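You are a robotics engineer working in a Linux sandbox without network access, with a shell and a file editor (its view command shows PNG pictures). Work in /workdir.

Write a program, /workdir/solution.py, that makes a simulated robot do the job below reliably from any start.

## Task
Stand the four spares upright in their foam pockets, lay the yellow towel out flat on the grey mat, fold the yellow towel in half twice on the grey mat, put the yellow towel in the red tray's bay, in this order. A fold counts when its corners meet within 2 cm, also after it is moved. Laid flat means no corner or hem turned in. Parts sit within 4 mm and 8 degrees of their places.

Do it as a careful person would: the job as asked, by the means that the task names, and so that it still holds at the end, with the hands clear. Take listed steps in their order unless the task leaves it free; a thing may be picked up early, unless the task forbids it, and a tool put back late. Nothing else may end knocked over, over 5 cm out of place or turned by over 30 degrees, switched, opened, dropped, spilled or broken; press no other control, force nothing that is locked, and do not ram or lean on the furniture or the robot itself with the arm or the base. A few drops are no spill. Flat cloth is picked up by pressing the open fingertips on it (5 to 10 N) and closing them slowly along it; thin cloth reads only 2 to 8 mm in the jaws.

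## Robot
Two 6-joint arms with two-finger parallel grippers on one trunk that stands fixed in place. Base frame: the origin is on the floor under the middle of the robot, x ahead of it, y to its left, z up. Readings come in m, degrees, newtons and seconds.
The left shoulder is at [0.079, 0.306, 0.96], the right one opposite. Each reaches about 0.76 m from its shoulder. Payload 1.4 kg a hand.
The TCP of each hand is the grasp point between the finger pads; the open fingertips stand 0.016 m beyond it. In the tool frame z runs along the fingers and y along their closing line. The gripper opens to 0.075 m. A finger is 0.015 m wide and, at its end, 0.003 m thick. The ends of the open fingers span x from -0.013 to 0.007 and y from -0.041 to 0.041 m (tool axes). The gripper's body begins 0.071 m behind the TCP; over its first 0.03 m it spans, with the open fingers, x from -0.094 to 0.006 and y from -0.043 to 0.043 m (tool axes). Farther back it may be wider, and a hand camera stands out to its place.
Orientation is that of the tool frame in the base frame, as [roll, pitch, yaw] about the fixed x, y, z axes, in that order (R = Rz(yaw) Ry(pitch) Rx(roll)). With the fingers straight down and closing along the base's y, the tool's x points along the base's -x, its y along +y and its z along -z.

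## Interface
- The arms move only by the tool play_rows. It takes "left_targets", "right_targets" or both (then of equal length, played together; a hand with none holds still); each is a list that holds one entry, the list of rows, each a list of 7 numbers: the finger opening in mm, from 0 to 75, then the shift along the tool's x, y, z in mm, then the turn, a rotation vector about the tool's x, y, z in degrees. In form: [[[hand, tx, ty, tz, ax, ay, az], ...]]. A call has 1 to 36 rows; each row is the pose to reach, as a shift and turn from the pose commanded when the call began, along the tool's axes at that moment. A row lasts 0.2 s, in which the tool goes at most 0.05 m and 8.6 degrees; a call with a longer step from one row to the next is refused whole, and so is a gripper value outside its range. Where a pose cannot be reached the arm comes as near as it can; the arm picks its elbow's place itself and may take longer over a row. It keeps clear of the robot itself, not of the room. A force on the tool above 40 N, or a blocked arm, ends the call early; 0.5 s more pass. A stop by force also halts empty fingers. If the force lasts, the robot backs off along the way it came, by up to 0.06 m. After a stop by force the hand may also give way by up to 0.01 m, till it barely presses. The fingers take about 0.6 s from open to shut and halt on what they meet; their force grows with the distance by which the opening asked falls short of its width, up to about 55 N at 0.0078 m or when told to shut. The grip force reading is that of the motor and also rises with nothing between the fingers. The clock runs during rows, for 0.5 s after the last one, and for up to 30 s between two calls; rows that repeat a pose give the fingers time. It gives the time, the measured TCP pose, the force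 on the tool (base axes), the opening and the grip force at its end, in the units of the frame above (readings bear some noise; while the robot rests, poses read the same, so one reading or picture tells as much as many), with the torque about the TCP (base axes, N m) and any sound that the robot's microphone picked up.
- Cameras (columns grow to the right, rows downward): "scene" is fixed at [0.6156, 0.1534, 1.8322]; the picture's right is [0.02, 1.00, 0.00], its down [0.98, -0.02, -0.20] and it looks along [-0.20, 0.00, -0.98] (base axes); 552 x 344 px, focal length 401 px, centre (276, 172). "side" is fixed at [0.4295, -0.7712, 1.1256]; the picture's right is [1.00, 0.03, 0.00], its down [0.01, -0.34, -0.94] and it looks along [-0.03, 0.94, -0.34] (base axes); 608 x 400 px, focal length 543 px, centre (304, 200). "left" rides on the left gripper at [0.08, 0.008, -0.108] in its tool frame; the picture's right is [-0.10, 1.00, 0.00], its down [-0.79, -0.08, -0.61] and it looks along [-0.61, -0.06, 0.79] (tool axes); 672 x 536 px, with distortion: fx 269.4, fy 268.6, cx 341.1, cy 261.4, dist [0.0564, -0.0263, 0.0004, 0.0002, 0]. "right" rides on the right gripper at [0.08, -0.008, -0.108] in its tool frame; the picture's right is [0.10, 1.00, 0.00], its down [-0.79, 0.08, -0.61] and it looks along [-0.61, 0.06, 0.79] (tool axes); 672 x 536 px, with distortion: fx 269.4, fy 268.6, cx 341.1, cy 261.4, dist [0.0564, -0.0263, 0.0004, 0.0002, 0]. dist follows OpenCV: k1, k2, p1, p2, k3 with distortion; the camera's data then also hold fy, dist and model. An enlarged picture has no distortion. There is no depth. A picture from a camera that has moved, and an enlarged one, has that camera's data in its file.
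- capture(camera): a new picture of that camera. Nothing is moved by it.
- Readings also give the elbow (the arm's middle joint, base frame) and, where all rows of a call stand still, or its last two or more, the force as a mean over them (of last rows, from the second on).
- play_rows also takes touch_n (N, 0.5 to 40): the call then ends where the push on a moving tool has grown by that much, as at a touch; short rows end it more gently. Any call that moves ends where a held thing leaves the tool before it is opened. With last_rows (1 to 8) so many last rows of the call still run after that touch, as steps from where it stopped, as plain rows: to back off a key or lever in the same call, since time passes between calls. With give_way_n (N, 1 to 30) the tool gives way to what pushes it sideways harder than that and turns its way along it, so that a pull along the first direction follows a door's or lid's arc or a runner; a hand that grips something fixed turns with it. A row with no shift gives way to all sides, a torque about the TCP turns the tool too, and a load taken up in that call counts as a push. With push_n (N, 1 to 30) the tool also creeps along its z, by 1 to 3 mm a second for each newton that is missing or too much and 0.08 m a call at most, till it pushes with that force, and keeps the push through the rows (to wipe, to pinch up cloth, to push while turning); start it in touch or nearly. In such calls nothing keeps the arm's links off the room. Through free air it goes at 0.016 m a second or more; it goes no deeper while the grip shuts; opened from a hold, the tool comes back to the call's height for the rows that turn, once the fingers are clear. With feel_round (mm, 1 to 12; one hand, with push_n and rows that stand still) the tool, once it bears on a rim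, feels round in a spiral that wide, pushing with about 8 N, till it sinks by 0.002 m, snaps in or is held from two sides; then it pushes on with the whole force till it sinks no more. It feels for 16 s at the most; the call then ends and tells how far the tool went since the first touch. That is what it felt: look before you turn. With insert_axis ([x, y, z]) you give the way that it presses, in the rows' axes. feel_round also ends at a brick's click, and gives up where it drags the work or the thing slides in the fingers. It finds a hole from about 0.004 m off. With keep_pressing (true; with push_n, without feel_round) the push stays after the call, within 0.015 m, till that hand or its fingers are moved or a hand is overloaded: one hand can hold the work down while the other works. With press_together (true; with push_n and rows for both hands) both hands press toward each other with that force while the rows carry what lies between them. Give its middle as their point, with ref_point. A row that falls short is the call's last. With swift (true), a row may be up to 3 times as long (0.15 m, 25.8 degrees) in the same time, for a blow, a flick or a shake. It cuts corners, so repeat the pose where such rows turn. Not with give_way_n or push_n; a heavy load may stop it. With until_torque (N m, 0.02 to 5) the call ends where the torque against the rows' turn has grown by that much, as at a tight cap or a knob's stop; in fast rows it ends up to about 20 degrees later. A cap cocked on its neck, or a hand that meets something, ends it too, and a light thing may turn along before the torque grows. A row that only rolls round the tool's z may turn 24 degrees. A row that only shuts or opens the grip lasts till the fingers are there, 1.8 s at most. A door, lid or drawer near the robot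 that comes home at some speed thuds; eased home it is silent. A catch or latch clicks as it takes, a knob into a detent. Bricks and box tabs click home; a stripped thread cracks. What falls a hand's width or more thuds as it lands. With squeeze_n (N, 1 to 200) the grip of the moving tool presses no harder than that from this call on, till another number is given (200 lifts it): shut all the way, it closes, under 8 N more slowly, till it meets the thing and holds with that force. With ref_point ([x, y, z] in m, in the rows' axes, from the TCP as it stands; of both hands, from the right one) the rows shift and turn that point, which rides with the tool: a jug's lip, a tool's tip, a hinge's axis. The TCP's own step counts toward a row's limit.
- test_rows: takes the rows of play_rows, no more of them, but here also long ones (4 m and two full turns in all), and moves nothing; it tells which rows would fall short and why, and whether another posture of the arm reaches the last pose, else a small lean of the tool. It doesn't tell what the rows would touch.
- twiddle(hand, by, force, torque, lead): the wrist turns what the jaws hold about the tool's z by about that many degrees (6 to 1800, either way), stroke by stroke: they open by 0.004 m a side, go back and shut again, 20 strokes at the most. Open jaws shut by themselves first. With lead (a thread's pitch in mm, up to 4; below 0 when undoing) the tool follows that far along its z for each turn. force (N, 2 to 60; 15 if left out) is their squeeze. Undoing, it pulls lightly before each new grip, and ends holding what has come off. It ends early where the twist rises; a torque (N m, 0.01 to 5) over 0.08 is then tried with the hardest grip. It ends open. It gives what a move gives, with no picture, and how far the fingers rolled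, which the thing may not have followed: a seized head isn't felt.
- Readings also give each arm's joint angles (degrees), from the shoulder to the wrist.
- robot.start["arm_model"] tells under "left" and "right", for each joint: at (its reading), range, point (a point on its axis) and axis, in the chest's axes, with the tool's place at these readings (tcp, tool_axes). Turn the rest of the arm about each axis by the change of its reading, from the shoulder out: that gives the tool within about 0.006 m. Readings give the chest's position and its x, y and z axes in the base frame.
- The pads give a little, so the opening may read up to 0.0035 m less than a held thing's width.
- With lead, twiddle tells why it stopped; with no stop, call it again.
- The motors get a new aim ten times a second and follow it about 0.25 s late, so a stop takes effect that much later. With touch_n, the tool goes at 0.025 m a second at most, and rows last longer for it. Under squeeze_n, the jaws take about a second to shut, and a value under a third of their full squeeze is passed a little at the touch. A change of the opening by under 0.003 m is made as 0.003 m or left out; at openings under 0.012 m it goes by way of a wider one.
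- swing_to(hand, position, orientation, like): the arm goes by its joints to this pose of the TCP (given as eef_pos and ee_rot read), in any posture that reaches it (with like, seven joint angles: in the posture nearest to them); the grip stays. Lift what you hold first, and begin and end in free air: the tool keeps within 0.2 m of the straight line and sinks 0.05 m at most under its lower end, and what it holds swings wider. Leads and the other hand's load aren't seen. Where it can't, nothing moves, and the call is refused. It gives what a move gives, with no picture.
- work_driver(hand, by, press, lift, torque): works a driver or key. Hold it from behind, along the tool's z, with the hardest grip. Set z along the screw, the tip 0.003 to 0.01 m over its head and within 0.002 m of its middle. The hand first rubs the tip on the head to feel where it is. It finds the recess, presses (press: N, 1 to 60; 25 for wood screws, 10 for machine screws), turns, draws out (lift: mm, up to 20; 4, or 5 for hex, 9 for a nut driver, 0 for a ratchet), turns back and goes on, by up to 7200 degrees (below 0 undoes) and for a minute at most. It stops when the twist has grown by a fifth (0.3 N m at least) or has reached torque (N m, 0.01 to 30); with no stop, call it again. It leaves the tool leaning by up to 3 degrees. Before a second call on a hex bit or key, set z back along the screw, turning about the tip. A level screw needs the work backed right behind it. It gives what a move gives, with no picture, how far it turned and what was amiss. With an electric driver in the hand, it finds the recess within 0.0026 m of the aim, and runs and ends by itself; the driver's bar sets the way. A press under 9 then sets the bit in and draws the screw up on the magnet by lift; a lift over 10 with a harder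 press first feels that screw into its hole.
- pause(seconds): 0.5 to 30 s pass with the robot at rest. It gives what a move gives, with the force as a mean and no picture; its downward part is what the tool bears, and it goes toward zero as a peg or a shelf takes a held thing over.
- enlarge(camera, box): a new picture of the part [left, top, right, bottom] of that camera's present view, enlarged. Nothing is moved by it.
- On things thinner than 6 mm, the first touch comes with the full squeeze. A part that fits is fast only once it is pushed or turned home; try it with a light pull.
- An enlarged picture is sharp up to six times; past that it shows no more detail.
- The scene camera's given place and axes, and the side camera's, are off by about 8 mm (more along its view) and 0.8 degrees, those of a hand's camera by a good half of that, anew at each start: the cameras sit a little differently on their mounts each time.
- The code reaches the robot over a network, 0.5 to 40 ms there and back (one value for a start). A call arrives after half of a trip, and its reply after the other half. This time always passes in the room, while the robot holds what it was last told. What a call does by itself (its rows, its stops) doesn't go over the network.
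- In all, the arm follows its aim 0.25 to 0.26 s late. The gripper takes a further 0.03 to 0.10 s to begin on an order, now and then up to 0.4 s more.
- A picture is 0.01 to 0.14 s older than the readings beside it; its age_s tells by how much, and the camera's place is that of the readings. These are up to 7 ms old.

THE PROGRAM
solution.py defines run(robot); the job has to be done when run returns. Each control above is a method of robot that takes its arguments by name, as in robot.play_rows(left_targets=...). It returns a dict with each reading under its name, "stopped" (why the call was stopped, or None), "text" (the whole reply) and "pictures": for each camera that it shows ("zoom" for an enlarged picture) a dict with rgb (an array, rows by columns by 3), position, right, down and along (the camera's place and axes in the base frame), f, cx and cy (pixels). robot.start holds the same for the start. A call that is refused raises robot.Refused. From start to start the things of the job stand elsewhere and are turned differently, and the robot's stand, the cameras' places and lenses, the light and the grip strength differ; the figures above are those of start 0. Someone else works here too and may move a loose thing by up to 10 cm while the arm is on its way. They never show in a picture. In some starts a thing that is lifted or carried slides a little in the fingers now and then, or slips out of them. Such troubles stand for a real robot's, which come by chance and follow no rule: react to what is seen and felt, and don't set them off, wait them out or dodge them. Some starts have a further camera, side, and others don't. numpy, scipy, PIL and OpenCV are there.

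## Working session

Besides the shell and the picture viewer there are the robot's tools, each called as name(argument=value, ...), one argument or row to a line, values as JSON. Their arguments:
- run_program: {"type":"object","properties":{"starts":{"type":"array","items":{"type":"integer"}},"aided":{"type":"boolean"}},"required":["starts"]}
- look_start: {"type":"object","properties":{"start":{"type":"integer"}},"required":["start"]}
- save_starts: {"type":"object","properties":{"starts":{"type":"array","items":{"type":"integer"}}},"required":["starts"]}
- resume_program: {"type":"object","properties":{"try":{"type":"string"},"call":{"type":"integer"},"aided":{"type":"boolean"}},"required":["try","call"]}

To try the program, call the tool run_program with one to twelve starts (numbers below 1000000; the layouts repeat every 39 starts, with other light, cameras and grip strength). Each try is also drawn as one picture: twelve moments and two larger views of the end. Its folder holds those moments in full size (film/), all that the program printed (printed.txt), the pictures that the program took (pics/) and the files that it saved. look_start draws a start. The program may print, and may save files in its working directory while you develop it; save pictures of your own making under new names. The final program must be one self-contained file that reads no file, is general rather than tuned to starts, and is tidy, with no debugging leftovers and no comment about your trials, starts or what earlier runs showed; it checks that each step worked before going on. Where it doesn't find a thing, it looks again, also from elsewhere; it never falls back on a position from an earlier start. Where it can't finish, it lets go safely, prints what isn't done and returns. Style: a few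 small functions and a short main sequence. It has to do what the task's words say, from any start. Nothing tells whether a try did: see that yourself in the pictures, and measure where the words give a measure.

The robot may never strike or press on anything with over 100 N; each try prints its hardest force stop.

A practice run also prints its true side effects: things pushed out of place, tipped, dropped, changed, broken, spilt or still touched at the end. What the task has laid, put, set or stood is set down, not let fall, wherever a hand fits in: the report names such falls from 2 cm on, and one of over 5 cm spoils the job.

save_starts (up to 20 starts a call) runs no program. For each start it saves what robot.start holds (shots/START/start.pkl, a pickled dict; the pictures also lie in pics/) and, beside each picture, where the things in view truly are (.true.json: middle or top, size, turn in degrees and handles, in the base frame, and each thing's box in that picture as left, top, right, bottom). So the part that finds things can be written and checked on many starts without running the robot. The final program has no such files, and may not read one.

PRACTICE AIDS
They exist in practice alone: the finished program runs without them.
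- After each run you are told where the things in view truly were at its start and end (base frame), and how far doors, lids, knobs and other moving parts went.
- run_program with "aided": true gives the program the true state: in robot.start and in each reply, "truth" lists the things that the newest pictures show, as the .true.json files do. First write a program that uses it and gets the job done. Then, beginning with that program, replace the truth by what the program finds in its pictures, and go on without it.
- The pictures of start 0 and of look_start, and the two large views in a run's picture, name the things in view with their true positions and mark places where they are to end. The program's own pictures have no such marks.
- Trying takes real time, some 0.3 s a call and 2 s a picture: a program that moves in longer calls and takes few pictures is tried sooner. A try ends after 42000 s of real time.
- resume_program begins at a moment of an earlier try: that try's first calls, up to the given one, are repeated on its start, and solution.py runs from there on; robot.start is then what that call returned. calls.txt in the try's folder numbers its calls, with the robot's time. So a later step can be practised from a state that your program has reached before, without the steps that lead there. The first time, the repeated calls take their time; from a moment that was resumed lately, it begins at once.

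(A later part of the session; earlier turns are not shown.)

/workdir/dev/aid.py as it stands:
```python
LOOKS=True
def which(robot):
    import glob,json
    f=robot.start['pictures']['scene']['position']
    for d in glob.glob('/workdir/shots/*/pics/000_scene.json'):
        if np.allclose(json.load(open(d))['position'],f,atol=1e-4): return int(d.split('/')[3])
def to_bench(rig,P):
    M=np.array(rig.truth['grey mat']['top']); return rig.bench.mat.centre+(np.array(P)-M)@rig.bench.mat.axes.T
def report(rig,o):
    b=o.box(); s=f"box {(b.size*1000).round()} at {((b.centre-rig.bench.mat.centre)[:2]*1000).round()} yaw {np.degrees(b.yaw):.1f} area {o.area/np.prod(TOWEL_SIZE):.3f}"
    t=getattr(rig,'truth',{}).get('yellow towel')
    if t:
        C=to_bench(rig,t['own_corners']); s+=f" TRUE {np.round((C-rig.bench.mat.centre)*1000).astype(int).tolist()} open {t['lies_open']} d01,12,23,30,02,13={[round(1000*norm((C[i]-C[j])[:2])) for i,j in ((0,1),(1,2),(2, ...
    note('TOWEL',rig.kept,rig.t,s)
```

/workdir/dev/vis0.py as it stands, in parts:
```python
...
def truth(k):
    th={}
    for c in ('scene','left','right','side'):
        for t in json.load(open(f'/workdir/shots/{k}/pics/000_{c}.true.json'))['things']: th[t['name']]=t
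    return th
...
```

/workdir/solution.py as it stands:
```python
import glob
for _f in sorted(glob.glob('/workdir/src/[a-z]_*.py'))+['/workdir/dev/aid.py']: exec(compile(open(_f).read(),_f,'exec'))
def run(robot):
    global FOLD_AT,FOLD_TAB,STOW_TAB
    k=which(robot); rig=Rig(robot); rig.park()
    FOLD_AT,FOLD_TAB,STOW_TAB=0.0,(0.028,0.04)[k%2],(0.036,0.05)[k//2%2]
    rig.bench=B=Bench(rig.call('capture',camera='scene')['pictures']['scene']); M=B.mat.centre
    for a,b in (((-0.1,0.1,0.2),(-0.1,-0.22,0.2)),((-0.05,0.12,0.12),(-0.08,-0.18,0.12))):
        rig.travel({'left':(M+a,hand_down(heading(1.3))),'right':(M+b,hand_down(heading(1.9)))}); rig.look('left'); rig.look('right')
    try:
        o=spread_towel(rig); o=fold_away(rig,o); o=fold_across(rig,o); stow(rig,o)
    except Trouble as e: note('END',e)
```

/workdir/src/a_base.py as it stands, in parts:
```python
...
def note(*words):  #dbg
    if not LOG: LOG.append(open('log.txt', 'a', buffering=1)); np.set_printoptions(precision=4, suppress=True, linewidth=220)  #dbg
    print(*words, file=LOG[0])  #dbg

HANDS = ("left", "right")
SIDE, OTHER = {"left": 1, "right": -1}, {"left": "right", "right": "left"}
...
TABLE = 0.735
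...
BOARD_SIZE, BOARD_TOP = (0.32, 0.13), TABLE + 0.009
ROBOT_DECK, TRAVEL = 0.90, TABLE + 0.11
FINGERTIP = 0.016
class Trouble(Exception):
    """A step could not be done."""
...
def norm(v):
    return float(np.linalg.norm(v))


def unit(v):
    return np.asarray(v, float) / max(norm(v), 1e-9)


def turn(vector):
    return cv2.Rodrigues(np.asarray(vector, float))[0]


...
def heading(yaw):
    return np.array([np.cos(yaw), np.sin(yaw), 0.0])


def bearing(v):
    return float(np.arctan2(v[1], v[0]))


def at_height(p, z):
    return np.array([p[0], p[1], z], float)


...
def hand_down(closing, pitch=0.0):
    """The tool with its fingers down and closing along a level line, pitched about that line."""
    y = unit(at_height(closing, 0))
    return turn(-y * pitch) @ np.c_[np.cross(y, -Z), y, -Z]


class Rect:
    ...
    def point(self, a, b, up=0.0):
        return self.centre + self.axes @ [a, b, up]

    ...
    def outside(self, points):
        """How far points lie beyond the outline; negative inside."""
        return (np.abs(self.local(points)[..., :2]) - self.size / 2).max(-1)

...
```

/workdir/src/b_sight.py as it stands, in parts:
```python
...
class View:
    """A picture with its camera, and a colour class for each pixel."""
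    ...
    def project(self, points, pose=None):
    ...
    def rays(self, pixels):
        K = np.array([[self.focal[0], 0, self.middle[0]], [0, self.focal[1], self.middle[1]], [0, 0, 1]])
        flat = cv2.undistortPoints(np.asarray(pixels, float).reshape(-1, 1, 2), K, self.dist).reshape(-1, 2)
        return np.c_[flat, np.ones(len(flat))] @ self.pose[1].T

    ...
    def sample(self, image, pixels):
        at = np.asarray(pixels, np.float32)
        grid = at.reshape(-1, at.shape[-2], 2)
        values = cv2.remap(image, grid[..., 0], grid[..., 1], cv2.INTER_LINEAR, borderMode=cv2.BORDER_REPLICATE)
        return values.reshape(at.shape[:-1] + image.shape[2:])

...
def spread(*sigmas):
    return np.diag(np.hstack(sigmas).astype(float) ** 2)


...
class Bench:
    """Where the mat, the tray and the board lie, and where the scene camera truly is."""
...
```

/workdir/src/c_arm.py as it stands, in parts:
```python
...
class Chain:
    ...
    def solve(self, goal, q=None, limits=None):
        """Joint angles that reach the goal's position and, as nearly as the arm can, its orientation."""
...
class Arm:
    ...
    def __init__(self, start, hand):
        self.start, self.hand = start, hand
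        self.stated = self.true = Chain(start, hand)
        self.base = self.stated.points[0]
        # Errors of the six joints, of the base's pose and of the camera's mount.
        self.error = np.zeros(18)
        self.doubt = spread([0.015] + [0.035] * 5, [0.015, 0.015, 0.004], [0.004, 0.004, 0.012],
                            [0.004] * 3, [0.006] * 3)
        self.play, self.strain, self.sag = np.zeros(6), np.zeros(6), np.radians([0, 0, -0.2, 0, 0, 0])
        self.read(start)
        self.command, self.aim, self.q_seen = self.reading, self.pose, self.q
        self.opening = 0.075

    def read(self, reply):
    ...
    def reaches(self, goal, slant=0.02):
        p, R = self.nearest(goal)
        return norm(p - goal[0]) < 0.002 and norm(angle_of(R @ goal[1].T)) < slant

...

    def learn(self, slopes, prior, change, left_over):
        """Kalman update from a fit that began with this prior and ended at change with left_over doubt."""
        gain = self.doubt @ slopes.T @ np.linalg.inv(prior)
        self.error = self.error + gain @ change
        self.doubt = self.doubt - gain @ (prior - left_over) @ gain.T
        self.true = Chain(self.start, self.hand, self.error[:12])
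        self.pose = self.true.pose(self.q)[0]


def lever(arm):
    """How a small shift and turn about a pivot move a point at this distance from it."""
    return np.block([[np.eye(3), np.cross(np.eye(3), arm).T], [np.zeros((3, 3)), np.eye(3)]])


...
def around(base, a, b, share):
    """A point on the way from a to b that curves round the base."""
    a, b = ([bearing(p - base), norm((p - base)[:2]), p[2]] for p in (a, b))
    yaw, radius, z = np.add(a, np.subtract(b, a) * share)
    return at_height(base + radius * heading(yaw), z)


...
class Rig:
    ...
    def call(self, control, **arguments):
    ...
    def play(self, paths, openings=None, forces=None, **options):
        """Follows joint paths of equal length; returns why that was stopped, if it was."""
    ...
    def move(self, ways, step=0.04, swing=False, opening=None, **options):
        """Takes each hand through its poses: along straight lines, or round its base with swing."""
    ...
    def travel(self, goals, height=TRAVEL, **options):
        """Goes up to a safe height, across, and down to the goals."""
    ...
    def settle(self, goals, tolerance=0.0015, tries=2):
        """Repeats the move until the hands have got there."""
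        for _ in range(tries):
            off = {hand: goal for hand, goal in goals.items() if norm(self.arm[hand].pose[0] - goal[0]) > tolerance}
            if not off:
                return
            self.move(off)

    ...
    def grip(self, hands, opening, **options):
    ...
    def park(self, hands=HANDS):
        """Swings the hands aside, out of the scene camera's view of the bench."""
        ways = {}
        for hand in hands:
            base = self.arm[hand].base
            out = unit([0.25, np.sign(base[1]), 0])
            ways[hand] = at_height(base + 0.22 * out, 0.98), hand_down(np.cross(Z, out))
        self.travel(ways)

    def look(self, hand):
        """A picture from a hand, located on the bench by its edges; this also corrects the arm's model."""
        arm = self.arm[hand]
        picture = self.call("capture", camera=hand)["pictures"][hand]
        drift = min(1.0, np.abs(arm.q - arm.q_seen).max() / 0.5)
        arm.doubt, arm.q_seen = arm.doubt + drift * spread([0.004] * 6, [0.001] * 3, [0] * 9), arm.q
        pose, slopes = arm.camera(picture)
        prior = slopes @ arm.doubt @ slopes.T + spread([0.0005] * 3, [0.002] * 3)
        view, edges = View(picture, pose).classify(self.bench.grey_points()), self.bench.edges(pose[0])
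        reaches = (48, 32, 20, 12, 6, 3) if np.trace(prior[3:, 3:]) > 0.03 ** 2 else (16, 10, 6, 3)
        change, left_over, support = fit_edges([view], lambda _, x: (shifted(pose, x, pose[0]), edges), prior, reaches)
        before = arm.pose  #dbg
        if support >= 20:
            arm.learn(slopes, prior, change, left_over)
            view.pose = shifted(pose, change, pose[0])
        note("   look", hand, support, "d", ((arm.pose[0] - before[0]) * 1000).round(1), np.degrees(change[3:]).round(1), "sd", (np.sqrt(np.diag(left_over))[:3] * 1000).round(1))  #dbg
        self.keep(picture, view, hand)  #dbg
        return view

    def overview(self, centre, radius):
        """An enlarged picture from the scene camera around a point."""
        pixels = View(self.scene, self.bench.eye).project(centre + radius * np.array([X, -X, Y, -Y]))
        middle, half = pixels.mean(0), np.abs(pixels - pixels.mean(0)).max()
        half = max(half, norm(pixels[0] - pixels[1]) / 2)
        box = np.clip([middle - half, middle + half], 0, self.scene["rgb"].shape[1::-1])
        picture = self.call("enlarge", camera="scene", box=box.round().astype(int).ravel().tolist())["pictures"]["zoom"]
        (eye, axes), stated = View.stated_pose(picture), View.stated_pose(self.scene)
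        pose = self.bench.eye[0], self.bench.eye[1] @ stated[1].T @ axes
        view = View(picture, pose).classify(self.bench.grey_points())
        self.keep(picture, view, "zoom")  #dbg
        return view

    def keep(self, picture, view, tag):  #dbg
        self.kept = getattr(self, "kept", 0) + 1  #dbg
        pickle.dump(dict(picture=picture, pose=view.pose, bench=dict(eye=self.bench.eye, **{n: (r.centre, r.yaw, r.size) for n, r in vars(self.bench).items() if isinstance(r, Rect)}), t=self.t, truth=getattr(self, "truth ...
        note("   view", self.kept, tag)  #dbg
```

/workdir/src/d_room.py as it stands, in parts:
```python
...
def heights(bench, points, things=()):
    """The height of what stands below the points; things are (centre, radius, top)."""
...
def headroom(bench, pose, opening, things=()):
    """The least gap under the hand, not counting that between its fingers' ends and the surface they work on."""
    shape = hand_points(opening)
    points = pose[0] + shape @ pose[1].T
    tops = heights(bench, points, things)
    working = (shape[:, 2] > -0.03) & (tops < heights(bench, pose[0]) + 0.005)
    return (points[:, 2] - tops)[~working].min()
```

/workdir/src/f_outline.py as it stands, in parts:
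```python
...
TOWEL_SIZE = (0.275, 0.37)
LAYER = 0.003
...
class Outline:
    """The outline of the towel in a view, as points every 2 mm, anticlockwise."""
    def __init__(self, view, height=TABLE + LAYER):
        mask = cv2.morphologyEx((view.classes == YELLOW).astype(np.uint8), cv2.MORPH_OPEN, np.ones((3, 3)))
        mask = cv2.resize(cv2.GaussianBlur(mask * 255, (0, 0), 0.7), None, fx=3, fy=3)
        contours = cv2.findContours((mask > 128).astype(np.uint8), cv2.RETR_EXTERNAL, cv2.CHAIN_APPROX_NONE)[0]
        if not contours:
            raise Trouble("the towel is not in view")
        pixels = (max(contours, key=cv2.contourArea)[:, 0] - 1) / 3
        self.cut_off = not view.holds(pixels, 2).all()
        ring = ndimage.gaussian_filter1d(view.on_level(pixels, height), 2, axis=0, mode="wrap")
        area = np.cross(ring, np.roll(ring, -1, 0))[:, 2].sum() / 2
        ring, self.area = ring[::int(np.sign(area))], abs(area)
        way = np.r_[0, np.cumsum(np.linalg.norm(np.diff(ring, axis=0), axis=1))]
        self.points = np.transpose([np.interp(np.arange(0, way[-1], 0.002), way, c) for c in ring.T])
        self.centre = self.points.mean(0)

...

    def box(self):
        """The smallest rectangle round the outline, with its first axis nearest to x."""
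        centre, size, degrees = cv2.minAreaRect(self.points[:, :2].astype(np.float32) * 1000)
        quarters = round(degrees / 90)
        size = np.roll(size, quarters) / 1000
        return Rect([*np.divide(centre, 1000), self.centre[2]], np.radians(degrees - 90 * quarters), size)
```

View /workdir/v/a.png

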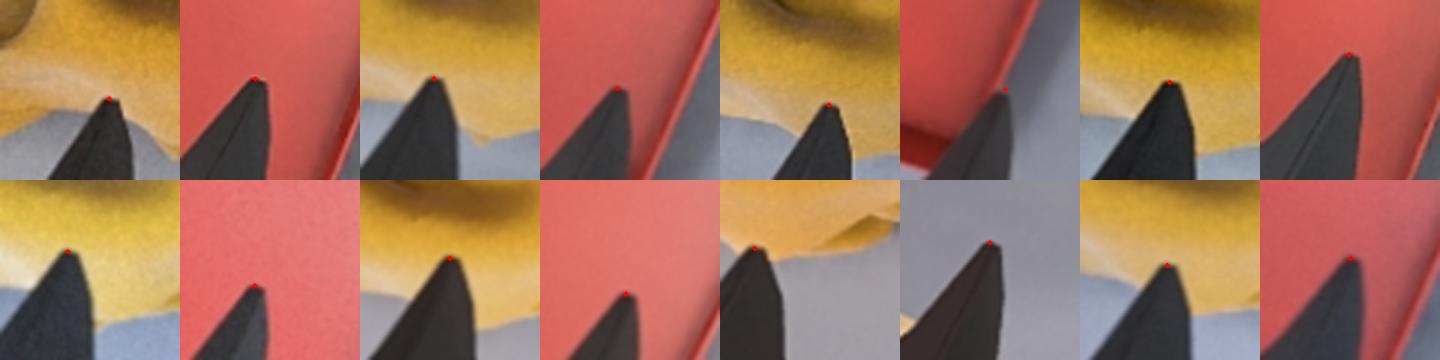

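```bash
cd /workdir; for d in 003_start0 006_start3 007_start1 008_start3 009_start3; do echo $d $(ls runs/$d/pics/*zoom*.png 2>/dev/null | wc -l) $(ls runs/$d/pics/*.png | wc -l); done; ls runs/006_start3/pics/*.png | sed 's/.*\///' | tr '\n' ' '; cat runs/006_start3/solution.py | head -40; cat mont.py
```

```text
003_start0 7 12
006_start3 0 22
007_start1 0 4
008_start3 0 6
009_start3 0 12
000_left.png 000_right.png 000_scene.png 000_side.png 004_left.png 005_right.png 009_left.png 010_right.png 015_left.png 016_right.png 019_left.png 020_right.png 024_left.png 025_right.png 030_left.png 031_right.png 034_left.png 035_right.png 039_left.png 040_right.png 045_left.png 046_right.png import sys; sys.path.insert(0,'/workdir/dev')
from mot import *
def run(robot):
    b=Bot(robot); T={t['name']:t for t in robot.start['truth']}; k=which(robot)
    t0=time.time(); M=np.array(T['grey mat']['top']); log=[]
    rng=np.random.default_rng(k)
    def rec(tag,pics=None):
        l={a:v for a,v in b.last.items() if a not in('pictures','truth')}
        log.append(dict(tag=tag,cmd={h:(c[0].copy(),c[1].copy()) for h,c in b.cmd.items()},rep=l,pics=pics))
        pickle.dump(log,open('log.pkl','wb'))
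    rec('start')
    for h,p in(('left',[0.33,0.36,0.90]),('right',[0.33,-0.12,0.90])):
        b.last=robot.swing_to(hand=h,position=p,orientation=[180,0,180]); b.cmd[h]=(np.array(p),DOWN.copy()); rec('swing'); print(b.last['text'][:200])
    for i in range(9):
        g={}
        for h,by in(('left',0.3),('right',-0.3)):
            while True:
                p=np.array([rng.uniform(M[0]-0.18,M[0]+0.08), M[1]+(rng.uniform(0.1,0.3) if h=='left' else rng.uniform(-0.42,-0.22)), rng.uniform(0.84,0.90)])
                r=np.hypot(p[0]-0.06,p[1]-by)
                if r<0.56: break
            tilt=max(rng.uniform(-5,15),(r-0.43)*260)
            g[h]=(p,ori(np.degrees(np.arctan2(p[1]-by,p[0]-0.06)),tilt,rng.uniform(-50,50)))
        b.go(**g); rec('go',{h:b.cap(h) for h in g})
        if i%3==0:
            b.last=robot.pause(seconds=1.0); rec('pause')
        if i%3==1:
            for j in range(2):
                b.go(**{h:(b.cmd[h][0]+g[h][0]-b.pose(h)[0],None) for h in g}); rec('fix')
        if i%3==2:
            rows={h:[(g[h][0]+a*np.array([1,1,1])*0.012*(-1)**j,g[h][1]) for j,a in enumerate([1,.8,.6,.4,.2,0])] for h in g}
            b.play(rows); rec('dither')
    print(time.time()-t0)
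import cv2,sys,numpy as np
def mont(ims,cols,scale=1.0):
    h=max(i.shape[0] for i in ims); w=max(i.shape[1] for i in ims)
    rows=(len(ims)+cols-1)//cols
    o=np.zeros((rows*h,cols*w,3),np.uint8)
    for k,i in enumerate(ims):
        o[(k//cols)*h:(k//cols)*h+i.shape[0],(k%cols)*w:(k%cols)*w+i.shape[1]]=i
    if scale!=1: o=cv2.resize(o,None,fx=scale,fy=scale,interpolation=cv2.INTER_AREA if scale<1 else cv2.INTER_CUBIC)
    return o
if __name__=='__main__':
    out=sys.argv[1]; cols=int(sys.argv[2]); sc=float(sys.argv[3])
    ims=[]
    for f in sys.argv[4:]:
        i=cv2.imread(f); cv2.putText(i,f[-28:],(3,14),0,0.45,(0,0,255),1); ims.append(i)
    cv2.imwrite(out,mont(ims,cols,sc))
```

```bash
cd /workdir; cp -r src dev/src_012; python - <<'E'
import re
def sub(f,a,b):
    s=open(f).read(); assert s.count(a)==1,(f,a,s.count(a)); open(f,'w').write(s.replace(a,b))
sub('src/a_base.py','ROBOT_DECK, TRAVEL = 0.90, TABLE + 0.11','ROBOT_DECK, TRAVEL = 0.90, 0.91')
f='src/c_arm.py'
sub(f,'''    """A point on the way from a to b that curves round the base."""
    a, b = ([bearing(p - base), norm((p - base)[:2]), p[2]] for p in (a, b))
    yaw, radius, z = np.add(a, np.subtract(b, a) * share)
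    return at_height(base + radius * heading(yaw), z)
''','''    """A point on the way from a to b, which is straight except where it would pass close to the base."""
    p = a + (b - a) * share
    out, least = at_height(p - base, 0), min(0.22, norm((a - base)[:2]), norm((b - base)[:2]))
    return p + unit(out) * max(0.0, least - norm(out))
''')
sub(f,'''            base = self.arm[hand].base
            out = unit([0.25, np.sign(base[1]), 0])
            ways[hand] = at_height(base + 0.22 * out, 0.98), hand_down(np.cross(Z, out))
        self.travel(ways)
''','''            out = heading({"left": 1.33, "right": -0.26}[hand])
            goal = at_height(self.arm[hand].base + 0.22 * out, 0.98)
            if norm(self.arm[hand].pose[0] - goal) > 0.02:
                ways[hand] = goal, hand_down(np.cross(Z, out))
        if ways:
            self.travel(ways)
''')
sub(f,'[0.004] * 3, [0.006] * 3)','[0.005] * 3, [0.006] * 3)')
sub(f,'''    def learn(self, slopes''','''    def finger_offset(self, view):
        """How far from their stated place, in tool axes, a picture shows the ends of the open fingers."""
        (p, R), light = self.reading, cv2.GaussianBlur(view.rgb.max(2), (0, 0), 0.5)
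        ends = np.array([p + R @ [0.007, side * (self.width / 2 + 0.0015), 0] for side in (-1, 1)])
        patch, found = np.stack(np.meshgrid(np.arange(-30, 30, 0.25), np.arange(-26, 36, 0.25)), -1), []
        for pixel in view.project(ends):
            values = view.sample(light, pixel + patch)
            blobs = ndimage.label(values < np.percentile(values, [4, 50]).mean())[0]
            rows, columns = np.nonzero(blobs == np.bincount(blobs[-1], blobs[-1] > 0).argmax())
            found.append(pixel + [patch[0, columns[rows < rows.min() + 6], 0].mean(), patch[rows.min(), 0, 1]])
        a, b = view.rays(found)
        depths = np.linalg.lstsq(np.c_[-a, b], ends[1] - ends[0], rcond=None)[0]
        return R.T @ (view.pose[0] + np.c_[a, b] @ depths / 2 - ends.mean(0))

    def learn_fingers(self, offset):
        slopes = np.c_[np.zeros((3, 12)), -lever(np.array([-0.075, 0, 0.124]))[:3]]
        left_over = spread([0.0006] * 3)
        self.learn(slopes, slopes @ self.doubt @ slopes.T + left_over, offset - slopes @ self.error, left_over)

    def learn(self, slopes''')
sub(f,'''        self.keep(picture, view, hand)  #dbg
        return view
''','''        self.keep(picture, view, hand)  #dbg
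        view.picture = picture
        return view

    def get_bearings(self):
        """Finds the bench, and from above it where each hand and its fingertips truly are."""
        self.park()
        self.bench = Bench(self.call("capture", camera="scene")["pictures"]["scene"])
        offsets = {hand: [] for hand in HANDS}
        for ahead, aside, up, twist in ((-0.1, 0.16, 0.2, 0.3), (-0.05, 0.15, 0.13, -0.3), (-0.08, 0.15, 0.11, 0.1)):
            middle = self.bench.mat.centre + [ahead, -0.03, up]
            self.move({h: (middle + SIDE[h] * aside * Y, hand_down(heading(np.pi / 2 - SIDE[h] * twist)))
                       for h in HANDS}, 0.045, swing=True, opening=0.075)
            for hand in HANDS:
                offsets[hand].append(self.arm[hand].finger_offset(View(self.look(hand).picture)))
        for hand in HANDS:
            self.arm[hand].learn_fingers(np.median(offsets[hand], 0))
            note("FINGERS", hand, (np.array(offsets[hand]) * 1000).round(1).tolist())  #dbg
''')
f='src/f_outline.py'
sub(f,'''    def box(self):''','''    def tip(self, outward):
        return self.points[(self.points @ outward).argmax()]

    def nearest(self, point):
        return self.points[np.linalg.norm(self.points - point, axis=1).argmin()]

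    def box(self):''')
sub(f,'''        self.cut_off = not''','''        self.view, self.cut_off = view, not''')
open(f,'a').write('''
    def exposure(self, corner, edge):
        """How much of the hem that leaves a corner along this edge can be followed in the picture, from 0 to 1."""
        along, aside = np.arange(0.02, 0.2, 0.002), np.arange(-22, 23) * 0.001
        grid = corner.point + along[:, None, None] * edge + aside[None, :, None] * np.cross(Z, edge)
        tone = self.view.sample(self.view.tone, self.view.project(grid))
        shade = ndimage.gaussian_filter(tone[..., 2] + 0.3 * tone[..., 1], (2.5, 0.5))
        line, step = np.abs(shade - ndimage.median_filter(shade, (1, 13))), np.abs(np.gradient(shade, axis=1))
        total = -300 * np.abs(aside)
        for i, evidence in enumerate(np.minimum(np.maximum(line, 2 * step) / 0.07, 1)):
            total = evidence + (np.maximum(total, ndimage.maximum_filter1d(total, 3) - 0.3) if i % 2 else total)
        return total.max() / len(along)
''')
E
cat > src/g_cloth.py <<'E'


# ---------------------------------------------------------------- taking cloth

INSET = 0.014  # how far from a corner its hem is pinched


class Pinch:
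    """A way to take a hem: one finger on the mat outside it, the other pressing on the cloth, tab beyond it.

    The hand's camera is to point to the side of camera if it can. In a steady pinch the hand follows the
    closing, so that the pressing finger keeps its place and shifts no layer of the cloth."""

    def __init__(self, rig, hand, hem, inward, camera=None, layers=1, tab=0.024, steady=False, cost=0.0):
        arm, gap = rig.arm[hand], 0.011
        self.hand, self.tab, self.steady, self.opening, self.cost = hand, tab, steady, tab + gap, np.inf
        self.hem, self.inward = at_height(hem, TABLE), unit(at_height(inward, 0))
        self.hem[2] = floor = float(heights(rig.bench, self.hem + 0.01 * self.inward))
        camera = arm.base - self.hem if camera is None else camera
        ways = []
        for closing in (self.inward, -self.inward):
            for pitch in np.radians([0, 8, -8, 16, -16, 24, -24, 32, -32, 40]):
                for lean in np.radians([0, 6, 12]):
                    wrong_side = hand_down(closing)[:, 0] @ camera < 0
                    ways.append((cost + abs(pitch) + 3 * lean + wrong_side, closing, pitch, lean))
        for price, closing, pitch, lean in sorted(ways, key=lambda way: way[0]):
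            lean += np.arctan2(layers * LAYER, tab)
            R = turn(np.cross(self.inward, Z) * lean) @ hand_down(closing, pitch)
            height = floor + np.sin(lean) * self.opening / 2 + abs(np.sin(pitch)) * 0.008
            pose = at_height(self.hem + self.inward * (tab - gap) / 2, height), R
            if headroom(rig.bench, pose, self.opening, rig.things) > 0.002 and arm.reaches(pose):
                self.cost, self.pose, self.closing = price, pose, closing
                break


def hem_pinch(rig, hand, corner, edge, **options):
    """The pinch of one of a corner's edges, close to the corner."""
    inward = corner.inward - edge * (corner.inward @ edge)
    return Pinch(rig, hand, corner.point + INSET * edge, inward, **options)


def corner_pinch(rig, hand, corner):
    """The easiest way for this hand to take the corner."""
    ways = [Pinch(rig, hand, corner.point, corner.inward, tab=0.03)]
    if ways[0].cost > 0.3:
        ways += [hem_pinch(rig, hand, corner, edge, cost=0.15) for edge in corner.edges]
    return min(ways, key=lambda pinch: pinch.cost)


def holds_cloth(arm):
    return arm.opening == 0 and arm.width > 0.0009


def check_hold(rig, hands):
    if not all(holds_cloth(rig.arm[hand]) for hand in hands):
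        raise Trouble("the towel is not in the fingers")


def close_on_cloth(rig, pinches, force=7.0):
    """Presses the open fingers down and closes them slowly."""
    steps = int((max(pinch.opening for pinch in pinches) - 0.014) / 0.004) + 1
    press = np.r_[0.5, 0.85, np.linspace(0.9, 1.1, steps + 4)][:, None] * -force * Z
    paths, openings = {}, {}
    for pinch in pinches:
        arm, (p, R) = rig.arm[pinch.hand], pinch.pose
        low = at_height(p, min(p[2], arm.pose[0][2]) - 0.0015)
        widths = np.r_[[pinch.opening] * 2, np.linspace(pinch.opening, 0.014, steps + 1), 0, 0, 0]
        follow = pinch.steady * (pinch.opening - np.maximum(widths, 0.006)) / 2
        paths[pinch.hand] = [arm.true.solve((low + s * pinch.inward, R), arm.q, arm.true.range) for s in follow]
        openings[pinch.hand] = widths
    rig.play(paths, openings, {hand: press for hand in paths})
    rig.grip(list(paths), 0.0)


def take(rig, *pinches):
    """Carries out pinches and lifts the cloth a little."""
    if any(pinch.cost == np.inf for pinch in pinches):
        raise Trouble("the towel's hem cannot be reached")
    hands = [pinch.hand for pinch in pinches]

    def above(height):
        return {pinch.hand: (pinch.pose[0] + height * Z, pinch.pose[1]) for pinch in pinches}

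    for pinch in pinches:
        rig.arm[pinch.hand].opening = pinch.opening
        note("pinch", pinch.hand, pinch.hem, pinch.inward, round(pinch.cost, 2), pinch.steady, pinch.tab)  #dbg
    rig.travel(above(0.06))
    for hand in hands:
        rig.look(hand)
    rig.move(above(0.02), step=0.025)
    rig.settle(above(0.02), 0.003, 1)
    if any(norm(rig.arm[hand].pose[0] - goal[0]) > 0.012 for hand, goal in above(0.02).items()):
        raise Trouble("the hand did not get to the towel's hem")
    rig.move(above(0.0), step=0.007)
    if LOOKS and pinches[0].steady: [rig.look(hand) for hand in hands]  #dbg
    close_on_cloth(rig, pinches)
    if LOOKS and pinches[0].steady: [rig.look(hand) for hand in hands]; glance(rig, "closed")  #dbg
    rig.move({p.hand: (rig.arm[p.hand].pose[0] + 0.03 * Z + 0.018 * p.inward, p.pose[1]) for p in pinches}, 0.015)
    if not all(holds_cloth(rig.arm[hand]) for hand in hands):
        rig.move(above(0.012), step=0.015)
        let_go(rig, {pinch.hand: -pinch.inward for pinch in pinches})
        raise Trouble("the pinch missed the towel")


def carry(rig, ways, step=0.03):
    rig.move(ways, step)
    check_hold(rig, ways)


def let_go(rig, outward):
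    """Opens the hands a little and takes them up and outward, so that the ends that they held lie down."""
    rig.grip(list(outward), max(rig.arm[hand].width for hand in outward) + 0.013)
    ways = {}
    for hand, direction in outward.items():
        p, R = rig.arm[hand].pose[0], rig.arm[hand].aim[1]
        ways[hand] = [(p + out * direction + up * Z, R) for out, up in ((0.008, 0.014), (0.02, 0.035), (0.02, 0.06))]
    rig.move(ways, step=0.015)


def put_down(rig):
    """Lowers whatever part of the towel is still held onto the middle of the mat, and lets go."""
    holding = [hand for hand in HANDS if holds_cloth(rig.arm[hand])]
    for hand in holding[:1]:
        rig.grip([OTHER[hand]], 0.03)
        rig.park([OTHER[hand]])
        (p, R), goal = rig.arm[hand].pose, work_centre(rig) + 0.08 * SIDE[hand] * Y
        rig.move({hand: [(at_height(p, max(p[2], TABLE + 0.25)), R), (work_centre(rig) + 0.25 * Z, R),
                         (goal + 0.025 * Z, R)]})
        let_go(rig, {hand: SIDE[hand] * Y})


def work_centre(rig):
    """Where the towel is to lie: on the mat, between the tray and the board, as near the robot as there is room."""
    bench = rig.bench
    near = max(0.30, bench.mat.corners()[:, 0].min() + 0.02)
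    y = (bench.tray.corners()[:, 1].max() + bench.board.corners()[:, 1].min()) / 2
    return np.array([near + TOWEL_SIZE[0] / 2, y, TABLE])


def see_towel(rig, free=HANDS):
    """Parks the free hands and finds the towel's outline, in a wider view if it reaches beyond the first."""
    rig.park(free)
    outline = Outline(rig.overview(work_centre(rig), 0.45))
    outline = Outline(rig.overview(outline.box().centre, 0.04 + np.ptp(outline.points, axis=0).max() / 2))
    report(rig, outline)  #dbg
    return outline
E
cat > src/h_towel.py <<'E'


# ---------------------------------------------------------------- spreading the towel

DIAGONAL = norm(TOWEL_SIZE)


def take_any_corner(rig, outline, tried):
    """Takes the crispest corner that a hand can reach and that has not been tried; returns the hand."""
    for corner in outline.corners()[:8]:
        if all(norm(corner.point - point) > 0.02 for point in tried):
            pinches = [corner_pinch(rig, hand, corner) for hand in HANDS]
            pinch = min(pinches, key=lambda way: way.cost + 0.5 * (way.hand == "left"))
            if pinch.cost < np.inf:
                tried.append(corner.point)
                take(rig, pinch)
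                tried.clear()
                return pinch.hand
    tried.clear()
    raise Trouble("no corner of the towel can be reached")


def take_second_corner(rig, holder, choose):
    """While one hand holds the towel, the other takes the corner that choose finds; tells whether it did."""
    for _ in range(3):
        corner = choose(see_towel(rig, [OTHER[holder]]))
        pinch = corner and corner_pinch(rig, OTHER[holder], corner)
        if not pinch or pinch.cost == np.inf:
            break
        try:
            take(rig, pinch)
            return True
        except Trouble as trouble:
            note("TROUBLE", trouble)  #dbg
            check_hold(rig, [holder])
    note("TROUBLE no second corner")  #dbg
    return False


def take_lowest_corner(rig, holder):
    """Hangs the towel from one hand, trails its lowest corner on the mat, and takes that with the other."""
    arm, way = rig.arm[holder], unit([0.22, 0.26 * SIDE[holder], 0])
    start = work_centre(rig) - 0.09 * X - 0.14 * SIDE[holder] * Y
    start[1] += SIDE[holder] * max(0.0, norm((start - arm.base)[:2]) - 0.62) * 1.2
    R = hand_down(way * SIDE[holder])
    rise = [(at_height(arm.pose[0], max(arm.pose[0][2], TABLE + 0.12)), arm.aim[1]),
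            (at_height(work_centre(rig), TABLE + 0.3), R), (start + (DIAGONAL + 0.015) * Z, R)]
    trail = [(start + a * way + (DIAGONAL - b) * Z, R) for a, b in ((0.08, 0.04), (0.2, 0.13), (0.36, 0.31))]
    rig.park([OTHER[holder]])
    carry(rig, {holder: rise}, step=0.04)
    carry(rig, {holder: trail})
    return take_second_corner(rig, holder, lambda outline: min(
        outline.corners(), key=lambda corner: corner.point @ way + 0.015 * min(corner.flaw, 4)))


def long_hem(outline, end):
    """The corner whose long hem runs to this end of the towel's diagonal, with that hem's exposure."""
    found = [(0.0, None)]
    for corner in outline.corners():
        line = at_height(end - corner.point, 0)
        edge = max(corner.edges, key=lambda e: e @ line)
        if corner.flaw < 3 and 0.28 < norm(line) < 0.41 and edge @ unit(line) > 0.9 and line[0] > 0.08:
            found.append((outline.exposure(corner, edge), corner))
    note("hems", end, [(round(s, 2), c.point[:2].round(3).tolist()) for s, c in found[1:]])  #dbg
    return max(found, key=lambda pair: pair[0])


def take_upper_flap(rig, line):
    """Lays down the towel that hangs by its diagonal, and changes one grip for the corner of the upper flap.

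    Returns the hand that kept its grip, and whether the other has the corner."""
    line.lay(0.2, 0.055, lean=0.35)
    outline = see_towel(rig, [])
    holder = max(HANDS, key=lambda hand: long_hem(outline, rig.arm[hand].pose[0])[0])
    rig.grip([OTHER[holder]], 0.03)
    return holder, take_second_corner(rig, holder, lambda seen: long_hem(seen, rig.arm[holder].pose[0])[1])


def take_long_side(rig, outline):
    """Takes both ends of a long side if the towel lies nearly open; tells whether it did."""
    corners, pairs = outline.corners() if outline.area > 0.65 * np.prod(TOWEL_SIZE) else [], []
    for a in corners:
        for b in corners:
            line = a.point - b.point
            if line[1] > 0.15 and -0.07 < norm(line) - TOWEL_SIZE[1] < 0.02:
                along = {"left": max(a.edges, key=lambda e: -e @ line), "right": max(b.edges, key=lambda e: e @ line)}
                if min(-along["left"] @ unit(line), along["right"] @ unit(line)) > 0.88:
                    pinches = [hem_pinch(rig, hand, corner, along[hand], camera=-along[hand])
                               for hand, corner in zip(HANDS, (a, b))]
                    pairs.append((a.flaw + b.flaw + 3 * sum(pinch.cost for pinch in pinches), pinches))
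    cost, pinches = min(pairs, key=lambda pair: pair[0], default=(np.inf, None))
    if cost < 12:
        take(rig, *pinches)
    return cost < 12


class Line:
    """The towel hanging from both hands, pulled taut between them."""

    def __init__(self, rig):
        self.rig, self.centre = rig, work_centre(rig) - TOWEL_SIZE[0] / 2 * X
        line = rig.arm["left"].pose[0] - rig.arm["right"].pose[0]
        square = turn(Z * (np.pi / 2 - bearing(line)))
        self.turns = {hand: hand_down(square @ rig.arm[hand].aim[1][:, 1]) for hand in HANDS}
        self.span, top = max(0.2, norm(line) - 0.02), TOWEL_SIZE[0] + 0.02
        rising = {hand: (at_height(arm.pose[0], max(arm.pose[0][2], TABLE + 0.12)), arm.aim[1])
                  for hand, arm in rig.arm.items()}
        carry(rig, {hand: [rising[hand], self.pose(hand, -0.02, top)] for hand in HANDS})
        while self.span < DIAGONAL and self.gap() > self.span - 0.011:
            self.span += 0.022
            carry(rig, {hand: self.pose(hand, -0.02, top) for hand in HANDS})
        note("stretch", round(self.span, 3), round(self.gap(), 3))  #dbg
        self.span = self.gap() - 0.003

    def gap(self):
        return norm(self.rig.arm["left"].pose[0] - self.rig.arm["right"].pose[0])

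    def pose(self, hand, ahead, height, lean=0.0):
        place = self.centre + [ahead, SIDE[hand] * self.span / 2, height]
        return place, turn(-SIDE[hand] * lean * X) @ self.turns[hand]

    def lay(self, depth, end_height, lean=0.0):
        """Draws the hands away from the robot and down, so that cloth of this depth settles behind them."""
        way = [(-0.05, depth + 0.02), (0.01, depth - 0.015), (0.55 * depth, 0.48 * depth),
               (depth - 0.02, 0.022 + end_height, lean), (depth, end_height, lean)]
        carry(self.rig, {hand: [self.pose(hand, *point) for point in way] for hand in HANDS})


def find_long_side(rig, holder):
    """From a hold anywhere on the towel, works on until the hands hold a long side; returns its line."""
    for _ in range(6):
        if not take_lowest_corner(rig, holder):
            continue
        line = Line(rig)
        if line.span > 0.39:
            holder, taken = take_upper_flap(rig, line)
            if not taken:
                continue
            line = Line(rig)
        if 0.315 < line.span < 0.385:
            return line
        rig.grip([holder], 0.03)
        holder = OTHER[holder]
    raise Trouble("no long side of the towel was found")


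def spread_towel(rig, outline, tried):
    """Hangs the towel up by a long side and lays it out on the mat."""
    line = Line(rig) if take_long_side(rig, outline) else find_long_side(rig, take_any_corner(rig, outline, tried))
    line.lay(TOWEL_SIZE[0] - 0.02, 0.008)
    let_go(rig, {hand: X for hand in HANDS})


def lies_flat(rig, outline):
    """Whether the towel shows as its full rectangle, with four crisp corners, on the mat and square to the robot."""
    box, corners = outline.box(), outline.corners()[:4]
    missing = max(min(norm(corner.point - point) for corner in corners) for point in box.corners())
    note("flat?", box.size, round(np.degrees(box.yaw), 1), round(outline.area / np.prod(TOWEL_SIZE), 3), round(missing, 4), [round(c.flaw, 1) for c in corners], rig.bench.mat.outside(outline.points).max().round(4), box.centre - work_centre(rig))  #dbg
    return (outline.area > 0.985 * np.prod(TOWEL_SIZE) and missing < 0.017 and corners[-1].flaw < 1.7
            and abs(box.yaw) < 0.14 and np.abs(box.size - TOWEL_SIZE - 0.006).max() < 0.014
            and rig.bench.mat.outside(outline.points).max() < 0.003)


# ---------------------------------------------------------------- folding and stowing

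def fold_over(rig, outline, across, sides, inset, layers, tab, flop):
    """Takes a hem near the corner on each hand's side, and lays these corners on the ones across from them."""
    pinches, corners = [], {}
    for hand, side in sides.items():
        start, end = corners[hand] = outline.tip(side - across), outline.tip(side + across)
        pinches.append(Pinch(rig, hand, outline.nearest(start - inset * side), end - start, layers=layers, tab=tab,
                             camera=side if len(sides) == 2 else None, steady=True))
    take(rig, *pinches)
    lifted, ways, ends = Outline(rig.overview(work_centre(rig), 0.24)), {}, {}
    glance(rig, "lifted")  #dbg
    for pinch in pinches:
        side, (start, end) = sides[pinch.hand], corners[pinch.hand]
        if norm(lifted.tip(side + across) - end) < 0.025:
            end = lifted.tip(side + across)
        a, R = pinch.hem + tab * pinch.inward, hand_down(pinch.closing)
        b = a + end - start - (2 * (a - start) @ pinch.inward + flop) * pinch.inward + 0.002 * (len(sides) - 1) * side
        arc = ((0.2, 0.26), (0.5, 0.43), (0.78, 0.27), (0.95, 0.14))
        ways[pinch.hand] = [(a + (b - a) * along + norm(b - a) * up * Z, R) for along, up in arc]
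        ends[pinch.hand] = b + (0.005 + 2 * layers * LAYER) * Z, R
        note("FOLD", pinch.hand, "start", rel(rig, start), "end", rel(rig, corners[pinch.hand][1]), rel(rig, end), "a", rel(rig, a), "b", rel(rig, b), "w", rig.arm[pinch.hand].width)  #dbg
    carry(rig, ways, step=0.025)
    for hand in ends:
        rig.look(hand)
    carry(rig, ends, step=0.01)
    rig.settle(ends, 0.004, 1)
    if LOOKS: [rig.look(hand) for hand in ends]; glance(rig, "placed")  #dbg
    let_go(rig, {pinch.hand: pinch.inward for pinch in pinches})


def fold_away(rig, outline):
    """Folds the near long side onto the far one."""
    ahead, left, _ = outline.box().axes.T
    fold_over(rig, outline, ahead, {"left": left, "right": -left}, INSET, 1, P["tab1"], 0.005)


def fold_across(rig, outline):
    """Folds the left end of the strip onto the right one."""
    ahead, left, _ = outline.box().axes.T
    fold_over(rig, outline, -left, {"left": ahead}, P["inset2"], 2, P["tab2"], 0.004)


def stow(rig, outline):
    """Takes the folded towel by its near edge and lays it in the bay."""
    box, bay = outline.box(), rig.bench.bay
    pinch = Pinch(rig, "right", box.point(-box.size[0] / 2, 0), box.axes[:, 0], -Y, 4, P["tab3"], steady=True)
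    take(rig, pinch)
    R, depth = hand_down(turn(Z * (bay.yaw - box.yaw)) @ pinch.closing), box.size[0] - pinch.tab
    high, near = depth + 0.055, pinch.tab - box.size[0] / 2
    carry(rig, {"right": [(pinch.hem + [0.075, 0, 0.08], R), (pinch.hem + [0.11, 0, high], R),
                          (bay.point(near + depth - 0.01, 0, high), R)]}, step=0.025)
    if LOOKS: rig.look("right"); glance(rig, "hanging")  #dbg
    way = ((depth - 0.02, depth + 0.01), (0.55 * depth, 0.75 * depth), (0.015, 0.04), (0, 0.02))
    carry(rig, {"right": [(bay.point(near + a, 0, up), R) for a, up in way]}, step=0.02)
    if LOOKS: rig.look("right"); glance(rig, "placed")  #dbg
    let_go(rig, {"right": -bay.axes[:, 0]})
E
cat >> dev/aid.py <<'E'
def rel(rig,p): return np.round((p-rig.bench.mat.centre)*1000).astype(int).tolist()
def glance(rig,tag):
    rig.call('enlarge',camera='scene',box=[0,0,*rig.scene['rgb'].shape[1::-1]])
    t=getattr(rig,'truth',{}).get('yellow towel')
    if t: note('GLANCE',tag,rig.t,rel(rig,to_bench(rig,t['own_corners'])),{h:(rel(rig,a.pose[0]),a.width) for h,a in rig.arm.items() if a.opening==0})
def true_part(rig,name):
    t=rig.truth[name]; return to_bench(rig,t['centre']),t
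E
grep -n "Rig.overview\|def overview" -A3 src/c_arm.py | head; python - <<'E'
import json,glob
f=sorted(glob.glob('/workdir/runs/012_start6/pics/*zoom*.json'))[0]; print(open(f).read()[:600])
E
```

```text
328:    def overview(self, centre, radius):
329-        """An enlarged picture from the scene camera around a point."""
330-        pixels = View(self.scene, self.bench.eye).project(centre + radius * np.array([X, -X, Y, -Y]))
331-        middle, half = pixels.mean(0), np.abs(pixels - pixels.mean(0)).max()
{"position": [0.7116, 0.1558, 1.7878], "right": [-0.0234, 0.9997, 0.0], "down": [0.9524, 0.0223, -0.3042], "along": [-0.3041, -0.0071, -0.9526], "f": 768.8, "cx": 248.6, "cy": 113.0, "age_s": 0.02}
```

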